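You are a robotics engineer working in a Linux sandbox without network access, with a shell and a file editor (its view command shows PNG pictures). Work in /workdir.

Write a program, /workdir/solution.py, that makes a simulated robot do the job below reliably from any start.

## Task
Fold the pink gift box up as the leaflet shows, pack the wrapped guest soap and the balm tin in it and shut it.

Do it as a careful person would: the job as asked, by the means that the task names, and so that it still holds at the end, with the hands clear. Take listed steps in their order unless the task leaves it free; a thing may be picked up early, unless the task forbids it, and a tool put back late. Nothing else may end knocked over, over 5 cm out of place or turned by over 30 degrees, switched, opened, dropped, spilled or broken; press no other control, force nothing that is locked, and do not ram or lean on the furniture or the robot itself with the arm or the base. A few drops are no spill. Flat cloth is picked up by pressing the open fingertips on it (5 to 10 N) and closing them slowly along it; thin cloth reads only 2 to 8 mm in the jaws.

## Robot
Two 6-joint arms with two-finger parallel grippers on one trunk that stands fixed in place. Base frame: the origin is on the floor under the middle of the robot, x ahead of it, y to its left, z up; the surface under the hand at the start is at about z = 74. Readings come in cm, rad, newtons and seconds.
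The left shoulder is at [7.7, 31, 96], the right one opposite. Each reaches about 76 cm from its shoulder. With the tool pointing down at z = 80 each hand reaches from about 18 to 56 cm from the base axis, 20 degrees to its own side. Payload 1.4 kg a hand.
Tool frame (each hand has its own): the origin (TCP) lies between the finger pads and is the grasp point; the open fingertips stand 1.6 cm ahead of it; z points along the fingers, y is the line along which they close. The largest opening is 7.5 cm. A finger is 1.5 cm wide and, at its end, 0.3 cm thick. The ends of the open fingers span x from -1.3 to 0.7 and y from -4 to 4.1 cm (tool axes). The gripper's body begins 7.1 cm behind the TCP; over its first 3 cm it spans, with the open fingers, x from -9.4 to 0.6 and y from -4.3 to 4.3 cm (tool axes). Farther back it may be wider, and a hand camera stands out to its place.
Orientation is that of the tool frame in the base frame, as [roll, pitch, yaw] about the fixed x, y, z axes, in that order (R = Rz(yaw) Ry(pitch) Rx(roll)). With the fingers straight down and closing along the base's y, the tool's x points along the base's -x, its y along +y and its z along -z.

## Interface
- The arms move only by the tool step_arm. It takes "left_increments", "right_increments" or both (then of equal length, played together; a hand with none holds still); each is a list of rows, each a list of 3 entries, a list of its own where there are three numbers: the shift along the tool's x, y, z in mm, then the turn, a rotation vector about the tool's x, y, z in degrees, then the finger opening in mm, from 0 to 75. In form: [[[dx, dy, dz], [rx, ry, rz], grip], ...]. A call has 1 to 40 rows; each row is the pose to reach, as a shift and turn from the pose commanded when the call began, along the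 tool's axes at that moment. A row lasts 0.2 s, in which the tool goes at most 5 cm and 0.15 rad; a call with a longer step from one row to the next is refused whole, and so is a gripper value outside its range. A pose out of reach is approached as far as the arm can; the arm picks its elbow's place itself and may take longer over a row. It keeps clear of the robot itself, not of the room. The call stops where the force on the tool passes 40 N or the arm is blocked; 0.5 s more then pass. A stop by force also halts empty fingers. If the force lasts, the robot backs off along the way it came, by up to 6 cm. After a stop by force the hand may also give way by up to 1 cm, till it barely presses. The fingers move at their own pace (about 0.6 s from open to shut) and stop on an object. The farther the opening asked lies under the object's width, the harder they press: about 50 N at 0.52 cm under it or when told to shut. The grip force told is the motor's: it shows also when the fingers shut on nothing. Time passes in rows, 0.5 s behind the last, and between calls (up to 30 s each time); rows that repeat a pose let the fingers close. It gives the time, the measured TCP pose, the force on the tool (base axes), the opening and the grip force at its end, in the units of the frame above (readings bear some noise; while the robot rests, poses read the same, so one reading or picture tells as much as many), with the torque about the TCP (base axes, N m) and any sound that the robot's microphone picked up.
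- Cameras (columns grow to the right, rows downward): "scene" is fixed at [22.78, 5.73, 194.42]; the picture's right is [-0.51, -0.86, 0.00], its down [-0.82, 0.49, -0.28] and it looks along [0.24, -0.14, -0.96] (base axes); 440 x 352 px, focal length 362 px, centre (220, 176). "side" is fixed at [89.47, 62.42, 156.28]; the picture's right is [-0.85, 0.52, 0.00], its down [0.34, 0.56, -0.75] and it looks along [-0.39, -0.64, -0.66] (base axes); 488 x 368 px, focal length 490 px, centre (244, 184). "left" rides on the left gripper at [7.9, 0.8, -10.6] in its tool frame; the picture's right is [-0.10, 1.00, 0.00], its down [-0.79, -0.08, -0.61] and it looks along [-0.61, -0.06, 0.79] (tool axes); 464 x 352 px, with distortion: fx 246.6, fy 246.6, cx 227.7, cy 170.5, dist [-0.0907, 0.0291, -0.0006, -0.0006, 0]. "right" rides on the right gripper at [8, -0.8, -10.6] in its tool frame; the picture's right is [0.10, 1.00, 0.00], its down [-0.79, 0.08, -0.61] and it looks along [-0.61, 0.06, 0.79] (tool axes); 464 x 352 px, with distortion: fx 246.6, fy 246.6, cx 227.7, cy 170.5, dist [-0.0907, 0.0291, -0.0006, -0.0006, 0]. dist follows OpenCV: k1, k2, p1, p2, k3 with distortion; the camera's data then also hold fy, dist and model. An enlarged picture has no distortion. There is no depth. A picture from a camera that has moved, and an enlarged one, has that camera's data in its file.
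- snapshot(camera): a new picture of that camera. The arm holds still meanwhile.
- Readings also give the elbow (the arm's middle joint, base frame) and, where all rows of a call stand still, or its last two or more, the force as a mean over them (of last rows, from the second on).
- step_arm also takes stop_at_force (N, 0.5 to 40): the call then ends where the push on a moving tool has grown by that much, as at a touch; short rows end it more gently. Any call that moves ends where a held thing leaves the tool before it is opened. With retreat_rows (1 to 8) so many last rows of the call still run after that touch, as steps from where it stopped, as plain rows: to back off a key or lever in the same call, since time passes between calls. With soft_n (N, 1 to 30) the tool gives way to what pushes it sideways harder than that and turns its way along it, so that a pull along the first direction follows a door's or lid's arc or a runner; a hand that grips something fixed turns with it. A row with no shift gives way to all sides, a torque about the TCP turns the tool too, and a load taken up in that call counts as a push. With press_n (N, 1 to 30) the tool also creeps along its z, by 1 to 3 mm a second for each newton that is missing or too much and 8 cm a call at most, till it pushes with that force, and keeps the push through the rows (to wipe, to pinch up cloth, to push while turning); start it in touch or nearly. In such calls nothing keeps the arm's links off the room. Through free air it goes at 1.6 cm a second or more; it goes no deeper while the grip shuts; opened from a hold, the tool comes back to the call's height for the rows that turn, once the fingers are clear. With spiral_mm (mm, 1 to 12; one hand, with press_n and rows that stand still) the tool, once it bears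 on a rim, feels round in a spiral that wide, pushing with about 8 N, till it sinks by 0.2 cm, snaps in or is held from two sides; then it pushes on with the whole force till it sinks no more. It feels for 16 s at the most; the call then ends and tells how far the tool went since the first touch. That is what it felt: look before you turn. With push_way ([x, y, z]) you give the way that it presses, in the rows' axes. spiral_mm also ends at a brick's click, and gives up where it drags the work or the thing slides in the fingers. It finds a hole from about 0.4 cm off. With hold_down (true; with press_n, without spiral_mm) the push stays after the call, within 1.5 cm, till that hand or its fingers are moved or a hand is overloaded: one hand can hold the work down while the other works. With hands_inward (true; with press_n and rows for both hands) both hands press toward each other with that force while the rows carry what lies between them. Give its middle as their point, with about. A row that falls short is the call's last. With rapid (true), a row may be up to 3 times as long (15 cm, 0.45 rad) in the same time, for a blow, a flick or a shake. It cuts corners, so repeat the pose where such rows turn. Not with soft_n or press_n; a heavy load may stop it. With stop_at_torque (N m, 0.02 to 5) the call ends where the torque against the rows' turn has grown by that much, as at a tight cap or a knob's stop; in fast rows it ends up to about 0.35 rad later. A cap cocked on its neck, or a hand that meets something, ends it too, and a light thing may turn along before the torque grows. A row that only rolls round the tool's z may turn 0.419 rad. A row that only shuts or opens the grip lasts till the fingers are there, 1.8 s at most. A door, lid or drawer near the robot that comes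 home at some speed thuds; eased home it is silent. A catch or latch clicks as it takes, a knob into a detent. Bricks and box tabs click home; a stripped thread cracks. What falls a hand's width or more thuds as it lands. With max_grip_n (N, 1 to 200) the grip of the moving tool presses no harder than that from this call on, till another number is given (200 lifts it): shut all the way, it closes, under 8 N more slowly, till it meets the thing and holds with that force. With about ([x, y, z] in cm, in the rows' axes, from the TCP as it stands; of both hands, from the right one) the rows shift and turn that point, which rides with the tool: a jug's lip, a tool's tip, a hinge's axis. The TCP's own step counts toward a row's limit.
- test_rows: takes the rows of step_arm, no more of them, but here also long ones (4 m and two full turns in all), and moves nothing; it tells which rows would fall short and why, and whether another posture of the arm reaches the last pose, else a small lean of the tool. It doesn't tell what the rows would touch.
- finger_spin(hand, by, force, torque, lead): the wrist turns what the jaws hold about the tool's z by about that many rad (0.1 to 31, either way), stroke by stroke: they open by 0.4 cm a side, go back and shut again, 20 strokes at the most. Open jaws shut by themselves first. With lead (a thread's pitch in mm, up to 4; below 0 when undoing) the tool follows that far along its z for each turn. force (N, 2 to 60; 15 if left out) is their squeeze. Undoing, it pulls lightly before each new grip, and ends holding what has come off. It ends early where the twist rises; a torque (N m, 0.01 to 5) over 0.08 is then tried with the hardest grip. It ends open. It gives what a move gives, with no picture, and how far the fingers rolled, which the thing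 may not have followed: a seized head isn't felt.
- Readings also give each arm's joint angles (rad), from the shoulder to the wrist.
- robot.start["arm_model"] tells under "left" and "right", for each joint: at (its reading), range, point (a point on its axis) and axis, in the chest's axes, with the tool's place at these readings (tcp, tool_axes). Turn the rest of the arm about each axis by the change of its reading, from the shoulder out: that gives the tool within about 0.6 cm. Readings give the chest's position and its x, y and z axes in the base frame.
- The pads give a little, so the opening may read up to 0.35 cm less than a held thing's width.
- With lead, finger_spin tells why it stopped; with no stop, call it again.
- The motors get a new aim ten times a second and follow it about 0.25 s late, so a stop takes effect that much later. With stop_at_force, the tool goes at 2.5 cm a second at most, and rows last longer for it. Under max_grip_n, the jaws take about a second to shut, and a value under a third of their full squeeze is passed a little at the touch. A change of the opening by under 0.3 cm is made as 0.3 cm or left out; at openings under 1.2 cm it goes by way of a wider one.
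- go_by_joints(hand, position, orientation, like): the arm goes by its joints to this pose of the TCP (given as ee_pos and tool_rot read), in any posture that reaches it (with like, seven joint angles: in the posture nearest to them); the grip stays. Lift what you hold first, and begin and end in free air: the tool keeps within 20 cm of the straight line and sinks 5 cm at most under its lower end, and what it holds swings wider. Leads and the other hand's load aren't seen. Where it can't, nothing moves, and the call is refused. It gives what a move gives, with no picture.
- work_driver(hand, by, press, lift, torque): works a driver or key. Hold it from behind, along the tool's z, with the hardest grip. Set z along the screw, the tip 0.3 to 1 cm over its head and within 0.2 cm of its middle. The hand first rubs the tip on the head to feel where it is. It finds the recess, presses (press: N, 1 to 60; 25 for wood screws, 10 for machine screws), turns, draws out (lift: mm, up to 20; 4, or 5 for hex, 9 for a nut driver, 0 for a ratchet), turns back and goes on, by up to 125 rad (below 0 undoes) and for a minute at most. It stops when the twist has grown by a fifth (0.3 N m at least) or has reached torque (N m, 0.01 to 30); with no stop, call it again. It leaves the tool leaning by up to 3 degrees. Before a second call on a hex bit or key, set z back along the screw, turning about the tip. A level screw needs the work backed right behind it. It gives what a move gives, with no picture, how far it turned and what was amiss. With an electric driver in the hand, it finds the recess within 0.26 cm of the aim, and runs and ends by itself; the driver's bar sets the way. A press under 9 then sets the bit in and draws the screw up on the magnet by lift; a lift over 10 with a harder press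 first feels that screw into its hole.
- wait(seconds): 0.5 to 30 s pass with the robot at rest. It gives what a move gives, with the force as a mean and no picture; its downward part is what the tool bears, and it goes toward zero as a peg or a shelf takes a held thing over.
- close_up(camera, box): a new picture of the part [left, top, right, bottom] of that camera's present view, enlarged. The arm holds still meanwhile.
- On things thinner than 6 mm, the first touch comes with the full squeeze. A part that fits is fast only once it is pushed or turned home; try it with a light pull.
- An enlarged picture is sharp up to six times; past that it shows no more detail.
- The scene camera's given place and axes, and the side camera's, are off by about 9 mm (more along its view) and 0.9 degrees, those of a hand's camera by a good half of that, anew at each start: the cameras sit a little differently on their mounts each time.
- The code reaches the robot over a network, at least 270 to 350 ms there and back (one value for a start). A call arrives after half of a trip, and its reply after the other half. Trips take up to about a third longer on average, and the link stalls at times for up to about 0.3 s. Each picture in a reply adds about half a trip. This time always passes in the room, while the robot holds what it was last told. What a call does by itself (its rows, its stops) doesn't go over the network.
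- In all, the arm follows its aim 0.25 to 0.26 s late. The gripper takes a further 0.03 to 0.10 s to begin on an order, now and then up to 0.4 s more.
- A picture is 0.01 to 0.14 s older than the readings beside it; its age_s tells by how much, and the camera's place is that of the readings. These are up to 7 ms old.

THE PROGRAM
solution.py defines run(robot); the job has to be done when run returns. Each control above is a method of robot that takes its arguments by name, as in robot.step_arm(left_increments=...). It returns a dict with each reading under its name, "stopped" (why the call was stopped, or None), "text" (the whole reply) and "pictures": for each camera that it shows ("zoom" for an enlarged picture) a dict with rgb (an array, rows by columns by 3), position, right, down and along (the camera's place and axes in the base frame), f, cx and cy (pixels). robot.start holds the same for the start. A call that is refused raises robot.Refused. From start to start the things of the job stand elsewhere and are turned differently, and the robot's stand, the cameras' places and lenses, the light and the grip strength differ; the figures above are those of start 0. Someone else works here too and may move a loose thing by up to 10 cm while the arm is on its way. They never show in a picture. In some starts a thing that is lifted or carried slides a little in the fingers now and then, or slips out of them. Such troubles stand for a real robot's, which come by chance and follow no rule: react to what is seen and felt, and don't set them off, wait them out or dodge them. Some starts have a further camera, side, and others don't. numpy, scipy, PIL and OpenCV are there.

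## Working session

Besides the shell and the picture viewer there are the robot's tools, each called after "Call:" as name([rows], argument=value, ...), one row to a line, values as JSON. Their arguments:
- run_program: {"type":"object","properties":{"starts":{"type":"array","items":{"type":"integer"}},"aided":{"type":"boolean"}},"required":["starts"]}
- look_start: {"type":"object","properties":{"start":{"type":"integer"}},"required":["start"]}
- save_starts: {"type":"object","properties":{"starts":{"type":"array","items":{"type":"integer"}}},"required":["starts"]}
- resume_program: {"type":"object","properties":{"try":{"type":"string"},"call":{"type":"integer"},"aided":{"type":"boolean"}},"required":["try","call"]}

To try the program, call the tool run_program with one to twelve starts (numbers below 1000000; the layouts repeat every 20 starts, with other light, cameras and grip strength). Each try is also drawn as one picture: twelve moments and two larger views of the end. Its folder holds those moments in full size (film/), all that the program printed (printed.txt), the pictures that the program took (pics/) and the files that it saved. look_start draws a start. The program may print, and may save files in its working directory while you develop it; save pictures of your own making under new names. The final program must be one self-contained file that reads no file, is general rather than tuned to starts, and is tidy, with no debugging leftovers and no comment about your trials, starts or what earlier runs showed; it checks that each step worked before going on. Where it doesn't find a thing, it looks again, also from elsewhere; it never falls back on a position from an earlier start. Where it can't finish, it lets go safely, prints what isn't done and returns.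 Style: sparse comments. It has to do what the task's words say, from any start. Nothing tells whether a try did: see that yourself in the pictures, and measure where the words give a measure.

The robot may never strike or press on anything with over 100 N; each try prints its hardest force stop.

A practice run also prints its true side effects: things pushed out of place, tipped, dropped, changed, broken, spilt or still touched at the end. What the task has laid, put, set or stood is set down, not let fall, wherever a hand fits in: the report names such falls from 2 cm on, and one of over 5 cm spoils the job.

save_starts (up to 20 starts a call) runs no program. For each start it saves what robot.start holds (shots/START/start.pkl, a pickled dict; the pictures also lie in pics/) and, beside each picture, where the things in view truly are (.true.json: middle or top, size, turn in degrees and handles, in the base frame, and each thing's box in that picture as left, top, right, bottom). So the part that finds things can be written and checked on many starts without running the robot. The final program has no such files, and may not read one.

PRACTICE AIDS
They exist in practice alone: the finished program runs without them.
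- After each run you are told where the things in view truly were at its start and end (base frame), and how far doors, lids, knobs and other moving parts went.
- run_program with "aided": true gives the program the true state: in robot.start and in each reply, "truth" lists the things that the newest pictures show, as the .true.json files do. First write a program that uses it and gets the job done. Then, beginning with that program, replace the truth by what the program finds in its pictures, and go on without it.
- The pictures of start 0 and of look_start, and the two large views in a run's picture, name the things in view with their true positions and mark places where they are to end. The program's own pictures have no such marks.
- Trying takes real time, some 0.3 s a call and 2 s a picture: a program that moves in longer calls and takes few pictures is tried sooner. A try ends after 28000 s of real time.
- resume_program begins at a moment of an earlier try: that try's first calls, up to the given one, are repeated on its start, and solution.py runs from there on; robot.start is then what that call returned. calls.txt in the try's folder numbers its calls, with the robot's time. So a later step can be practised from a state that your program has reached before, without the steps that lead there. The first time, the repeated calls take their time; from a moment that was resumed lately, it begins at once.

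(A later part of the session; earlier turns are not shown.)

```bash
cd /workdir && wc -l src/*.py dev.py
```

```text
    90 src/10_geom.py
    91 src/20_box.py
   266 src/30_vision.py
   191 src/40_arm.py
   241 src/50_rig.py
   183 src/55_plan.py
   315 src/60_moves.py
   272 src/70_job.py
   238 src/80_steps.py
   149 dev.py
  2036 total
```

```bash
cd /workdir && cat src/10_geom.py src/20_box.py
```

```text
from collections import Counter

import cv2
import numpy as np
from numpy.linalg import inv, norm
from scipy.optimize import least_squares
from scipy.spatial import cKDTree
from scipy.spatial.transform import Rotation

TABLE = 74.0
DOWN = np.diag([-1.0, 1, -1])


class Trouble(Exception):
    """A step could not be done."""


# ---------------------------------------------------------------- geometry

def rmat(w):
    return Rotation.from_rotvec(w).as_matrix()


def rvec(R):
    return Rotation.from_matrix(R).as_rotvec()


def rx(a):
    return rmat(np.radians([a, 0, 0]))


def ry(a):
    return rmat(np.radians([0, a, 0]))


def rz(a):
    return rmat(np.radians([0, 0, a]))


def sin(a):
    return np.sin(np.radians(a))


def cos(a):
    return np.cos(np.radians(a))


def wrap(a):
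    return (a + 180) % 360 - 180


def pose(R=np.eye(3), p=(0, 0, 0)):
    T = np.eye(4)
    T[:3, :3], T[:3, 3] = R, p
    return T


def shift(x=0, y=0, z=0):
    return pose(p=(x, y, z))


def nudge(x):
    return pose(rmat(x[3:6]), x[:3])


def twist(T):
    return np.r_[T[:3, 3], rvec(T[:3, :3])]


def about(point, R):
    return pose(R, point - R @ point)


def apply(T, points):
    return np.asarray(points) @ T[:3, :3].T + T[:3, 3]


def spread(poses, points):
    return points @ np.swapaxes(poses[..., :3, :3], -1, -2) + poses[..., None, :3, 3]


def blend(A, B, t):
    R = A[:3, :3] @ rmat(t * rvec(A[:3, :3].T @ B[:3, :3]))
    return pose(R, (1 - t) * A[:3, 3] + t * B[:3, 3])


def cuboid(xs, ys, zs):
    return np.array([(x, y, z) for x in xs for y in ys for z in zs], float)


# ---------------------------------------------------------------- the box
# Box axes: u toward the lid, v to the left, z up. A state holds the floor's
# x, y and yaw and, under each panel's name, the fold of its crease in degrees.

CARD = 0.3
SIDES = {1: 'L', -1: 'R'}


def make_panels():
    """Each panel's parent, a point on its crease, the crease's axis and its outline in the flat blank."""
    def flip(points, su, sv):
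        return [(su * u, sv * v) for u, v in points]

    ear = [(5.95, 8.5), (5.95, 13.25), (6.4, 13.65), (10.7, 13.65), (12.15, 11.1), (12.25, 8.5)]
    wing = [(12.6, 7.7), (12.85, 8.8), (13.5, 10.1), (14.5, 11.4), (15.8, 12.55), (17.3, 13.55),
            (20.5, 13.55), (22.5, 7.7)]
    outer = [(-5.78, 8.82), (5.78, 8.82), (5.78, 15.63), (-5.78, 15.63)]
    top = [(-5.35, 15.63), (5.35, 15.63), (5.35, 16.32), (-5.35, 16.32)]
    inner = [(-5.35, 16.32), (5.35, 16.32), (5.1, 23.0), (-5.1, 23.0)]
    corner = [(27.4 + 2 * sin(a), 5.3 + 2 * cos(a)) for a in (0, 30, 60, 90)]
    notch = [(-12.45 + 1.05 * sin(a), 1.05 * cos(a)) for a in (0, 45, 90, 135, 180)]
    panels = {
        'floor': (None, (0, 0), (1, 0), [(-5.65, -8.82), (5.65, -8.82), (5.65, 8.82), (-5.65, 8.82)]),
        'front': ('floor', (-5.65, 0), (0, 1), [(-5.65, -8.5), (-5.65, 8.5), (-12.45, 8.5), *notch, (-12.45, -8.5)]),
        'back': ('floor', (5.65, 0), (0, -1), [(5.65, -8.5), (5.65, 8.5), (12.45, 8.5), (12.45, -8.5)]),
        'lid': ('back', (12.45, 0), (0, -1), [(12.45, -7.75), (12.45, 7.75), (23.3, 7.75), (23.3, -7.75)]),
        'tuck': ('lid', (23.3, 0), (0, -1), [(23.3, -7.3), (23.3, 7.3), *corner, *flip(corner, 1, -1)[::-1]])}
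    for k, side in SIDES.items():
        panels['front ear' + side] = ('front', (0, 8.5 * k), (k, 0), flip(ear, -1, k))
        panels['back ear' + side] = ('back', (0, 8.5 * k), (k, 0), flip(ear, 1, k))
        panels['wing' + side] = ('lid', (0, 7.7 * k), (k, 0), flip(wing, 1, k))
        panels['outer' + side] = ('floor', (0, 8.82 * k), (k, 0), flip(outer, 1, k))
        panels['top' + side] = ('outer' + side, (0, 15.63 * k), (k, 0), flip(top, 1, k))
        panels['inner' + side] = ('top' + side, (0, 16.32 * k), (k, 0), flip(inner, 1, k))
    return panels


PANELS = make_panels()
NAMES = list(PANELS)
OUTLINES = [np.c_[p[3], np.zeros(len(p[3]))] for p in PANELS.values()]


def box_axes(state):
    return pose(rz(state['yaw']), (state['x'], state['y'], TABLE))


def panel_frames(state):
    """For each panel, the map from the flat blank to the base frame."""
    frames = {None: box_axes(state) @ shift(z=CARD / 2)}
    for name, (parent, pivot, axis, _) in PANELS.items():
        R = rmat(np.array([*axis, 0.0]) * np.radians(state.get(name, 0)))
        frames[name] = frames[parent] @ about(np.array([*pivot, 0.0]), R)
    return np.array([frames[name] for name in NAMES])


def panel_corners(state):
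    return [apply(T, outline) for T, outline in zip(panel_frames(state), OUTLINES)]


def make_rim(spacing=0.5):
    """Points along all outlines and slots: their panels, places and outward normals."""
    rows = []
    for i, outline in enumerate(OUTLINES):
        poly = outline[:, :2]
        after = np.roll(poly, -1, 0)
        turn = np.sign(np.sum(poly[:, 0] * after[:, 1] - poly[:, 1] * after[:, 0]))
        for a, b in zip(poly, after):
            t = (b - a) / norm(b - a)
            n = max(1, int(norm(b - a) / spacing))
            rows += [[i, *(a + (k + 0.5) / n * (b - a)), turn * t[1], -turn * t[0]] for k in range(n)]
    for u in (-2.93, 2.93):
        for v in (-8.17, 8.17):
            for du in (-0.7, -0.35, 0, 0.35, 0.7):
                rows += [[0, u + du, v + 0.23, 0, -1], [0, u + du, v - 0.23, 0, 1]]
            rows += [[0, u + 1.17, v, -1, 0], [0, u - 1.17, v, 1, 0]]
    rows = np.array(rows)
    return rows[:, 0].astype(int), rows[:, 1:3], rows[:, 3:5]


def half_planes(outline):
    hull = cv2.convexHull(np.float32(outline[:, :2]))[:, 0].astype(float)
    t = np.roll(hull, -1, 0) - hull
    n = np.c_[t[:, 1], -t[:, 0]] / norm(t, axis=1)[:, None]
    n *= np.sign(np.sum(n * (hull - hull.mean(0)), 1))[:, None]
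    return n, np.sum(n * hull, 1)


RIM_PANEL, RIM_UV, RIM_OUT = make_rim()
BOUNDS = [half_planes(outline) for outline in OUTLINES]
```

```bash
cd /workdir && cat src/30_vision.py src/40_arm.py
```

```text
# ---------------------------------------------------------------- pictures

def sample(image, px):
    px = np.float32(px)
    return cv2.remap(image, px[..., 0], px[..., 1], cv2.INTER_LINEAR, borderMode=cv2.BORDER_REPLICATE)


def camera_pose(picture):
    R = np.array([picture['right'], picture['down'], picture['along']]).T
    return pose(Rotation.from_matrix(R).as_matrix(), picture['position'])


class View:
    """A picture with its camera's pose T, its pinkness and the parts that the robot hides."""

    def __init__(self, picture, T):
        self.rgb, self.T = picture['rgb'], T
        self.h, self.w = self.rgb.shape[:2]
        self.f, self.dist = picture['f'], picture.get('dist')
        self.centre = np.array([picture['cx'], picture['cy']]) - 0.5
        R, G, B = cv2.split(cv2.GaussianBlur(self.rgb.astype(np.float32), (0, 0), 0.8) + 8)
        gate = np.clip((np.log(B / G) + 0.3) / 0.15, 0, 1) * np.clip((0.95 - np.log(R / G)) / 0.2, 0, 1)
        self.pink = np.maximum(R + B - 2 * G, 0) * gate
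        self.card = (np.log(R / G) > 0.2) & (gate > 0.5) & (R > B) & (self.pink > 15)
        self.hidden = np.zeros((self.h, self.w), np.uint8)

    def depth(self, points):
        return (points - self.T[:3, 3]) @ self.T[:3, 2]

    def project(self, points, T=None):
        T = self.T if T is None else T
        Q = (points - T[:3, 3]) @ T[:3, :3]
        x, y = (Q[..., i] / np.maximum(Q[..., 2], 0.5) for i in (0, 1))
        if self.dist is not None:
            k1, k2, p1, p2 = self.dist[:4]
            r2 = np.minimum(x * x + y * y, 2.5)
            k = 1 + k1 * r2 + k2 * r2 * r2
            x, y = (x * k + 2 * p1 * x * y + p2 * (r2 + 2 * x * x),
                    y * k + 2 * p2 * x * y + p1 * (r2 + 2 * y * y))
        return np.stack([x, y], -1) * self.f + self.centre

    def shows(self, points, border=3):
        px = self.project(points)
        ok = (self.depth(points) > 3) & (px > border).all(-1) & (px < np.array([self.w, self.h]) - border - 1).all(-1)
        ok[ok] = self.hidden[px[ok][:, 1].astype(int), px[ok][:, 0].astype(int)] == 0
        return ok

    def on_plane(self, px, z):
        xy = (np.asarray(px, float).reshape(-1, 2) - self.centre) / self.f
        if self.dist is not None:
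            xy = cv2.undistortPoints(xy[:, None], np.eye(3), np.array(self.dist))[:, 0]
        rays = np.c_[xy, np.ones(len(xy))] @ self.T[:3, :3].T
        return self.T[:3, 3] + rays * ((z - self.T[2, 3]) / rays[:, 2])[:, None]

    def hide(self, hulls, grow=4):
        for points in hulls:
            points = points[self.depth(points) > 1.5]
            if len(points) > 2:
                hull = cv2.convexHull(np.clip(self.project(points), -5000, 5000).astype(np.int32))
                cv2.fillConvexPoly(self.hidden, hull, 1)
                cv2.polylines(self.hidden, [hull], True, 1, 2 * grow)


class TableMap:
    """A grid over the table; rows run along x and columns along y."""

    def __init__(self, cell, z=TABLE):
        self.cell, self.origin = cell, np.array([-15.0, -85.0])
        X, Y = np.meshgrid(np.arange(-15, 100, cell), np.arange(-85, 70, cell), indexing='ij')
        self.points = np.stack([X, Y, np.full_like(X, z)], -1)

    def pixels(self, points):
        return ((np.asarray(points)[..., :2] - self.origin) / self.cell)[..., ::-1]

    def draw(self, view, image):
        return sample(image, view.project(self.points))


def find_blank(view, near=None):
    """The place of the flat blank that fits the card seen best, and how much of it shows as card."""
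    grid = TableMap(0.6, TABLE + CARD)
    seen = view.shows(grid.points)
    evidence = (grid.draw(view, np.float32(view.card)) * 2 - 1) * seen
    allowed = np.ones_like(seen) if near is None else norm(grid.points[..., :2] - (near['x'], near['y']), axis=-1) < 8
    best = (-np.inf, None)
    for yaw in np.arange(-180, 180, 3) if near is None else near['yaw'] + np.arange(-10, 11, 2):
        shape = np.zeros((105, 105), np.float32)
        for corners in panel_corners({'x': 0, 'y': 0, 'yaw': yaw}):
            cv2.fillPoly(shape, [np.int32(np.round(corners[:, 1::-1] / grid.cell + 52))], 1)
        score = np.where(allowed, cv2.filter2D(evidence, -1, shape, borderType=cv2.BORDER_CONSTANT), -np.inf)
        at = np.unravel_index(np.argmax(score), score.shape)
        if score[at] / shape.sum() > best[0]:
            best = (score[at] / shape.sum(), {'x': grid.points[at][0], 'y': grid.points[at][1], 'yaw': float(yaw)})
    return best[1], best[0]


def ray_hits(frames, eye, points):
    """The part of the way from the eye to each point at which each panel is met."""
    hits = np.full((len(frames), len(points)), np.inf)
    for i, (T, (normals, limits)) in enumerate(zip(frames, BOUNDS)):
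        e, d = (eye - T[:3, 3]) @ T[:3, :3], (points - eye) @ T[:3, :3]
        t = (np.sign(e[2]) * CARD / 2 - e[2]) / np.where(abs(d[:, 2]) < 1e-9, 1e-9, d[:, 2])
        inside = ((e[:2] + t[:, None] * d[:, :2]) @ normals.T < limits + 0.03).all(1) & (t > 0)
        hits[i, inside] = t[inside]
    return hits


def place_points(frames, panel, local):
    return np.einsum('nij,nj->ni', frames[panel, :3, :3], local) + frames[panel, :3, 3]


class Rim:
    """The card's edges that a view should show, matched to the edges found up to reach pixels off."""

    def __init__(self, view, state, reach):
        self.view = view
        frames, eye = panel_frames(state), view.T[:3, 3]
        facing = np.sign(np.einsum('ij,ij->i', eye - frames[:, :3, 3], frames[:, :3, 2]))
        local = np.c_[RIM_UV, facing[RIM_PANEL] * CARD / 2]
        P = place_points(frames, RIM_PANEL, local)
        out = np.einsum('nij,nj->ni', frames[RIM_PANEL, :3, :2], RIM_OUT)
        px = view.project(P)
        along = view.project(P + 0.05 * np.cross(frames[RIM_PANEL, :3, 2], out)) - px
        normal = np.c_[along[:, 1], -along[:, 0]] / (norm(along, axis=1)[:, None] + 1e-9)
        breadth = np.sum(normal * (view.project(P + 0.05 * out) - px), 1) * 20
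        normal *= np.sign(breadth)[:, None]
        ok = view.shows(P) & (abs(breadth) * view.depth(P) > 0.15 * view.f)
        distance = norm(P - eye, axis=1)
        hits = ray_hits(frames, eye, P - 0.1 * out)
        hits[RIM_PANEL, np.arange(len(P))] = np.inf
        ok &= (hits.min(0) - 1) * distance > -0.25
        hits = ray_hits(frames, eye, P + 0.4 * out)
        hits[0, (RIM_PANEL == 0) & (abs(RIM_UV) < (5, 8.5)).all(1)] = np.inf
        ok &= (hits.min(0) - 1) * distance > 0.8
        self.panel, self.local, self.px, self.normal = RIM_PANEL[ok], local[ok], px[ok], normal[ok]
        self.seen, self.weight = self.px, np.zeros(0)
        if ok.any():
            self.match(reach)

    def match(self, reach):
        steps = np.arange(-reach - 2, reach + 3)
        px = self.px[:, None] + steps[None, :, None] * self.normal[:, None]
        m, hidden = sample(self.view.pink, px), sample(self.view.hidden, px) > 0
        drop = m[:, 1:-3] - m[:, 3:-1] + 0.5 * (m[:, :-4] - m[:, 4:])
        drop /= 1.5 * np.maximum(m[:, :-4], m[:, 1:-3]) + 20
        drop[hidden[:, 4:] | hidden[:, :-4]] = 0
        steps = steps[2:-2]
        k = np.clip(np.argmax(drop * (1 - 0.4 * (steps / reach) ** 2), 1), 1, len(steps) - 2)
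        a, b, c = (drop[np.arange(len(k)), k + j] for j in (-1, 0, 1))
        offset = steps[k] + np.clip(0.5 * (a - c) / np.minimum(a - 2 * b + c, -1e-6), -1, 1)
        self.seen = self.px + offset[:, None] * self.normal
        self.weight = np.clip((b - 0.1) / 0.25, 0, 1)

    def error(self, frames, T=None):
        px = self.view.project(place_points(frames, self.panel, self.local), T)
        return np.sum((px - self.seen) * self.normal, 1)


def robust_fit(error, weight, x, sigma, scale, rounds=2):
    """Fits x, held toward zero by sigma; returns x and its information matrix."""
    for _ in range(rounds):
        e = error(x)
        J = np.stack([(error(x + 1e-3 * s * d) - e) / (1e-3 * s) for s, d in zip(sigma, np.eye(len(x)))], 1)
        step = np.zeros(len(x))
        for _ in range(4):
            w = weight / (1 + ((e + J @ step) / scale) ** 2) ** 2 / (2 * scale) ** 2
            H = J.T @ (J * w[:, None]) + np.diag(sigma ** -2.0)
            step = -np.linalg.solve(H, J.T @ (w * e) + x / sigma ** 2)
        x = x + step
    return x, H


def locate_camera(view, state):
    """Moves the view's camera till the box fits; returns the pose's information matrix, or None."""
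    start, frames, x = view.T, panel_frames(state), np.zeros(6)
    for reach in (24, 14, 8, 4, 3):
        rim = Rim(view, state, reach)
        if len(rim.weight) < 80:
            return None
        x, H = robust_fit(lambda x: rim.error(frames, start @ nudge(x)), rim.weight, x,
                          np.repeat([1.5, 0.05], 3), reach / 3)
        view.T = start @ nudge(x)
    return H if np.mean((rim.weight > 0.3) & (abs(rim.error(frames)) < 2)) > 0.65 else None


def fingertip_ray(picture):
    """Where the one dark finger in an enlarged picture ends, on the camera's unit plane."""
    f, level = picture['f'], cv2.GaussianBlur(picture['rgb'].max(2), (0, 0), 1.0)
    quarter = len(level) // 4
    dark = level < 0.6 * np.percentile(level[-quarter:], 5) + 0.4 * np.median(level[:quarter])
    n, labels, stats, _ = cv2.connectedComponentsWithStats(
        cv2.morphologyEx(np.uint8(dark), cv2.MORPH_OPEN, np.ones((5, 5))))
    if n < 2:
        return None
    rows, cols = np.nonzero(labels == 1 + np.argmax(stats[1:, 4]))
    end = rows < rows.min() + 0.01 * f
    return np.array([cols[end].mean() + 0.5 - picture['cx'], rows[end].mean() - 0.006 * f + 0.5 - picture['cy']]) / f


def disc(radius):
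    return cv2.getStructuringElement(cv2.MORPH_ELLIPSE, (2 * radius + 1, 2 * radius + 1))


def filled_hull(mask):
    return cv2.fillConvexPoly(np.zeros(mask.shape, np.uint8), cv2.convexHull(cv2.findNonZero(np.uint8(mask))), 1)


def blobs(mask, least):
    n, labels, stats, _ = cv2.connectedComponentsWithStats(np.uint8(mask))
    return [labels == i for i in np.argsort(-stats[:, 4]) if i and stats[i, 4] >= least]


def shades(rgb):
    """Brightness, redness and blueness, as logarithms."""
    R, G, B = cv2.split(np.log(np.float32(rgb) + 8))
    return np.stack([G, R - G, B - G], -1)


class Table:
    """The table top and what stands on it besides the box. The tray and cloth lie low; anything pale may be tall."""

    def __init__(self, views, blank):
        self.grid = grid = TableMap(0.5)
        seen, colour = np.zeros(grid.points.shape[:2], bool), np.zeros(grid.points.shape, np.float32)
        for view in views:
            shown = view.shows(grid.points)
            colour[shown] = shades(grid.draw(view, cv2.GaussianBlur(view.rgb, (0, 0), 0.7)))[shown]
            seen |= shown
        card = np.zeros(seen.shape, np.uint8)
        for corners in panel_corners(blank):
            cv2.fillPoly(card, [np.int32(np.round(grid.pixels(corners)))], 1)
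        card, ring = (cv2.dilate(card, disc(radius)) > 0 for radius in (3, 24))
        seen &= ~card
        ring &= seen
        self.white = np.median(colour[ring & (colour[..., 0] >= np.median(colour[ring, 0]))], 0)
        light, red, blue = np.moveaxis(colour - self.white, -1, 0)
        rough = cv2.morphologyEx(light, cv2.MORPH_GRADIENT, disc(1))
        bare = seen & (light > -1) & (abs(red) < 0.06 - 0.06 * light) & (abs(blue) < 0.08 - 0.2 * light) & (rough < 0.15)
        bare = cv2.morphologyEx(np.uint8(bare), cv2.MORPH_OPEN, disc(3)) > 0
        bare = np.any([blob for blob in blobs(bare, 100) if (blob & ring).any() and np.median(light[blob]) > -0.5], 0)
        top = filled_hull(bare | (norm(grid.points - box_axes(blank)[:3, 3], axis=-1) < 11))
        things = cv2.morphologyEx(np.uint8(seen & ~bare) & cv2.erode(top, disc(3)), cv2.MORPH_OPEN, disc(3))
        wood = cv2.morphologyEx(np.uint8((red > 0.1) & (blue < -0.15 + 0.1 * light)) & things, cv2.MORPH_OPEN, disc(1))
        cloth = cv2.morphologyEx(np.uint8(red > 0.45) & things, cv2.MORPH_OPEN, disc(3))
        low, tall = np.zeros_like(top), np.zeros_like(top)
        for blob in blobs(cv2.morphologyEx(wood, cv2.MORPH_CLOSE, disc(3)), 150) + blobs(cloth, 500):
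            low |= filled_hull(blob)
        for blob in blobs(cv2.morphologyEx(things & (1 - cv2.dilate(low, disc(4))), cv2.MORPH_OPEN, disc(3)), 120):
            if grid.points[blob][:, 0].mean() > blank['x'] + 20:
                tall |= cv2.dilate(filled_hull(blob), disc(1))
        self.maps = [grid.cell * (cv2.distanceTransform(1 - mask, cv2.DIST_L2, 5) - cv2.distanceTransform(mask, cv2.DIST_L2, 5))
                     for mask in (top, low, tall)]

    def outside(self, which, points):
        """How far points lie outside the table top (0), the low things (1) or the tall ones (2)."""
        col, row = np.moveaxis(np.int32(self.grid.pixels(points) + 0.5), -1, 0)
        field = self.maps[which]
        return field[row.clip(0, field.shape[0] - 1), col.clip(0, field.shape[1] - 1)]

    def gap(self, points, slack=0.0):
        """The room between points and the things on the table; the low ones count as smaller by the slack."""
        height, beside = points[..., 2] - TABLE, self.outside(1, points) + slack
        low = np.where(height < 2.4, beside, np.hypot(np.maximum(beside, 0), height - 2.4))
        return np.minimum(low, 0.93 * self.outside(2, points) + 0.37 * height)


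# ---------------------------------------------------------------- the arms
# A hand's pose is that of the tool's axes at the middle of the fingertips.

TIP = shift(z=1.6)
BEAM = cuboid((-6, 16), (-43, 43), (82, 89.3))
SHOULDER = cuboid((0, 12), (25, 35), (89, 103))
BALL = cuboid((-1, 0, 1), (-1, 0, 1), (-1, 0, 1))
BALL = BALL[BALL.any(1)] / norm(BALL[BALL.any(1)], axis=1)[:, None]

# Errors of an arm: joint zeros, sag under weight, base shift and tilt, camera shift and turn.
USUAL_ERROR = np.r_[np.zeros(6), 0.001, 0.001, 0.005, 0.011, np.zeros(11)]
ERROR_SPREAD = np.r_[[0.02] * 6, 0.003, 0.003, 0.01, 0.01, [0.4] * 3, [0.005] * 2, [0.8] * 3, [0.012] * 3]
JOINT_STIFFNESS = np.array([80, 80, 80, 10, 10, 10.0])
MOST_GIVE = 0.29


class Step:
    """A hand's pose, its opening in cm (None: as before), and the force and torque (N cm) that it should exert."""

    def __init__(self, pose, grip=None, force=(0, 0, 0), torque=(0, 0, 0)):
        self.pose, self.grip, self.force, self.torque = pose, grip, np.array(force, float), np.array(torque, float)

    def toward(self, other, t):
        return Step(blend(self.pose, other.pose, t), self.grip + t * (other.grip - self.grip),
                    self.force + t * (other.force - self.force), self.torque + t * (other.torque - self.torque))

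    def push(self, force, point):
        """The same step with a further force, exerted at that point."""
        return Step(self.pose, self.grip, self.force + force, self.torque + np.cross(point - self.pose[:3, 3], force))

    def placed(self, T):
        return Step(T @ self.pose, self.grip, T[:3, :3] @ self.force, T[:3, :3] @ self.torque)


def hand_hulls(width):
    """Convex parts of a hand in its own axes: fingers, body, motor, stalk and camera."""
    parts = []
    for k in (-1, 1):
        rings = [cuboid((x, 0.6), (k * width / 2, k * (width / 2 + thick)), (z,))
                 for z, x, thick in ((0, -0.6, 0.3), (-5, -3.8, 1.6), (-8.7, -8.5, 2.2))]
        parts += [np.r_[rings[0], rings[1]], np.r_[rings[1], rings[2]]]
    return parts + [cuboid((-9.4, 0.6), (-4.3, 4.3), (-8.7, -12)), cuboid((-8, -0.8), (-3.6, 3.6), (-12, -19)),
                    cuboid((0, 8), (-1.3, 1.3), (-11.5, -14)), cuboid((6.5, 11), (-2.6, 2.6), (-11, -15.5))]


def hand_balls(width):
    """Balls that fill a hand, as rows of x, y, z and radius in its own axes."""
    balls = []
    for z in (-0.15, -0.9, -1.7, -2.7, -3.8, -5, -6.3, -7.6):
        r, x = (np.interp(-z, (0, 5, 8.7), values) for values in ((0.15, 0.8, 1.1), (-0.6, -3.8, -8.5)))
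        balls += [(x, k * (width / 2 + r), z, r) for x in np.linspace(x + r, 0.6 - r, 2 + int(-z / 2.6)) for k in (-1, 1)]
    balls += [(*p, 1.8) for p in cuboid((-7.8, -4.4, -1), (-2.7, 0, 2.7), (-10.4,))]
    balls += [(x, 0, -12.6, 1.3) for x in (1.5, 3.5, 5.5)]
    return np.array(balls + [(8.7, 0, -13, 2.3), (-4.4, 0, -14, 3.8), (-4.4, 0, -18.2, 4)])


class Arm:
    """An arm's kinematics, its errors, its readings and the pose it was last told."""

    def __init__(self, start, name):
        self.name, self.side = name, 1 if name == 'left' else -1
        model = start['arm_model'][name]
        chest = pose(np.array(start['chest axes']).T, start['chest position'])
        self.live = [i for i, axis in enumerate(model['axis']) if any(axis)]
        self.zero, self.range = np.array(model['at'])[self.live], np.array(model['range'])[self.live]
        self.points = apply(chest, np.array(model['point'])[self.live])
        axes = np.array(model['axis'])[self.live] @ chest[:3, :3].T
        self.axes = axes / norm(axes, axis=1)[:, None]
        self.skews = np.cross(np.eye(3), self.axes[:, None])
        self.home = chest @ pose(Rotation.from_matrix(np.array(model['tool_axes']).T).as_matrix(), model['tcp'])
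        T, p, _ = self.chain(np.radians([0, 0, 90, 0, 90, 0]))
        self.shoulder, self.offset = np.r_[p[0, :2], p[1, 2]], p[1, 0] - p[0, 0]
        self.upper, self.fore, self.neck = norm(p[2] - p[1]), norm(p[3] - p[2]), p[4, 0] - p[3, 0]
        self.crook = np.arctan2(p[3, 2] - p[2, 2], p[3, 0] - p[2, 0])
        self.wrist = apply(inv(T @ TIP), p[3] + (self.neck, 0, 0))
        self.error = USUAL_ERROR.copy()
        self.note(start)
        self.mount = inv(self.read) @ camera_pose(start['pictures'][name])
        self.aim, self.step = self.read, Step(self.now(), self.width)

    def note(self, reply):
        self.q = np.array(reply[self.name + '_joint angles'])[self.live]
        self.read = pose(Rotation.from_euler('xyz', reply[self.name + '_tool_rot']).as_matrix(),
                         reply[self.name + '_ee_pos'])
        self.width, self.force = reply[self.name + '_width'], np.array(reply[self.name + '_wrist_force'])

    def chain(self, q):
        """The tool's pose and each joint's point and axis, for one set of joint angles or many."""
        angles = (q - self.zero)[..., None, None]
        R = np.eye(3) + np.sin(angles) * self.skews + (1 - np.cos(angles)) * (self.skews @ self.skews)
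        links = np.zeros(q.shape + (4, 4))
        links[..., :3, :3], links[..., 3, 3] = R, 1
        links[..., :3, 3] = self.points - (R @ self.points[..., None])[..., 0]
        for j in range(1, 6):
            links[..., j, :, :] = links[..., j - 1, :, :] @ links[..., j, :, :]
        points = (links[..., :3, :3] @ self.points[..., None])[..., 0] + links[..., :3, 3]
        return links[..., 5, :, :] @ self.home, points, (links[..., :3, :3] @ self.axes[..., None])[..., 0]

    def balls(self, poses, width):
        """Centres and radii of balls that fill the hand and the forearm at these poses."""
        hand, q = hand_balls(width), self.joints(poses)[0]
        centres = spread(poses, hand[:, :3])
        swing, slope = -self.side * q[:, 0], np.cumsum(q[:, 1:4], 1)

        def toward(angle):
            return np.c_[np.sin(angle) * np.cos(swing), np.sin(angle) * np.sin(swing), np.cos(angle)]

        elbow = self.shoulder + self.offset * toward(0 * swing + np.pi / 2) + self.upper * toward(slope[:, 0])
        elbow += 4 * toward(slope[:, 1] - np.pi / 2)
        wrist, motor = centres[:, -1] - self.neck * toward(slope[:, 2]), centres[:, -1] + 6.3 * toward(slope[:, 2] - np.pi / 2)
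        links = [motor, (motor + wrist) / 2] + [wrist + t * (elbow - wrist) for t in np.linspace(0, 1, 7)]
        return np.concatenate([centres, np.stack(links, 1)], 1), np.r_[hand[:, 3], 4.2, 3.5, [4.5] * 7]

    def joints(self, poses):
        """Joint angles for hand poses, and the room left to the limits in rad (below 0: out of reach)."""
        R = poses[..., :3, :3]
        w = poses[..., :3, 3] + R @ self.wrist - self.shoulder
        swing = np.arctan2(w[..., 1], w[..., 0])
        c, s = np.cos(swing)[..., None], np.sin(swing)[..., None]
        ahead, aside = c * R[..., 0, :] + s * R[..., 1, :], c * R[..., 1, :] - s * R[..., 0, :]
        pitch = np.arctan2(-R[..., 2, 2], ahead[..., 2])
        pitch = np.where(pitch < -np.pi / 2, pitch + 2 * np.pi, pitch)
        r = np.hypot(w[..., 0], w[..., 1]) - self.offset - self.neck * np.cos(pitch)
        z = w[..., 2] + self.neck * np.sin(pitch)
        span = np.hypot(r, z)
        bend = np.arccos(np.clip((span ** 2 - self.upper ** 2 - self.fore ** 2) / (2 * self.upper * self.fore), -1, 1))
        lean = np.arctan2(r, z) - np.arctan2(self.fore * np.sin(bend), self.upper + self.fore * np.cos(bend))
        q = np.stack([-self.side * swing, lean, bend + self.crook, pitch - lean - bend - self.crook + np.pi / 2,
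                      np.pi / 2 + self.side * np.arcsin(np.clip(aside[..., 2], -1, 1)),
                      self.side * np.arctan2(-aside[..., 0], aside[..., 1])], -1)
        room = np.minimum(q - self.range[:, 0], self.range[:, 1] - q).min(-1)
        return q, np.minimum(room, (self.upper + self.fore - 0.5 - span) / 10)

    def loads(self, q):
        """Rough torques of the arm's own weight on its joints, but for the first and the last."""
        T, p, axes = self.chain(q)
        hand = spread(T, np.array([[-4.35, 0, -9]]))
        centres = np.concatenate([(p[..., 1:3, :] + p[..., 2:4, :]) / 2, p[..., 4:, :], hand], -2)
        borne = np.triu(np.ones((4, 5))) * (1.3, 1.0, 0.45, 0.4, 0.7)
        levers = borne @ centres - borne.sum(1)[:, None] * p[..., 1:5, :]
        return np.sum(np.cross(levers, (0, 0, -0.0981)) * axes[..., 1:5, :], -1)

    def sag(self, q, error, loads=None):
        """How far the joints truly are from their readings."""
        loads = self.loads(q) if loads is None else loads
        return error[:6] + (error[6:10] * loads) @ np.eye(6)[1:5]

    def base(self, error):
        return shift(*error[10:13]) @ about(self.shoulder, rmat([*error[13:15], 0]))

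    def true_tool(self, q, error, loads=None):
        return self.base(error) @ self.chain(q + self.sag(q, error, loads))[0]

    def now(self):
        """Where the hand truly is."""
        return self.true_tool(self.q, self.error) @ inv(self.chain(self.q)[0]) @ self.read @ TIP

    def camera(self):
        return self.now() @ inv(TIP) @ self.mount @ nudge(self.error[15:])

    def give(self, q, force, torque):
        """How far the joints yield under a load at the fingertips, and how far that turns the hand."""
        T, points, axes = self.chain(q)
        give = (np.cross(axes, (T @ TIP)[..., None, :3, 3] - points) @ force + axes @ torque) / 100 / JOINT_STIFFNESS
        return give, norm((give[..., None] * axes).sum(-2), axis=-1)

    def told(self, poses, force, torque):
        """The hand poses to command so that the hand truly comes to these, exerting that force and torque."""
        q = self.joints(inv(self.base(self.error)) @ poses)[0]
        q = q - self.sag(q, self.error)
        give, turn = self.give(q, force, torque)
        give /= np.maximum(1, turn / MOST_GIVE)[..., None]
        return self.chain(q + give)[0] @ inv(self.true_tool(q, self.error)) @ poses

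    def order(self, step):
        return self.told(step.pose, step.force, step.torque) @ inv(TIP)

    def forget_aim(self):
        self.aim, self.step = self.read, Step(self.now(), self.step.grip)

    def hulls(self, own_view=False):
        T = self.now()
        parts = [apply(T, part) for part in hand_hulls(self.width)]
        if own_view:
            return parts[:5]
        _, p, axes = self.chain(self.q)
        crook = p[2] - 4 * np.cross(axes[2], p[3] - p[2]) / self.fore
        p = [p[1], p[2], crook, p[3], apply(T, self.wrist), p[4] + (p[4] - apply(T, self.wrist)) / 4]
        return parts + [np.r_[a + 5.5 * BALL, b + 5.5 * BALL] for a, b in zip(p, p[1:])]
```

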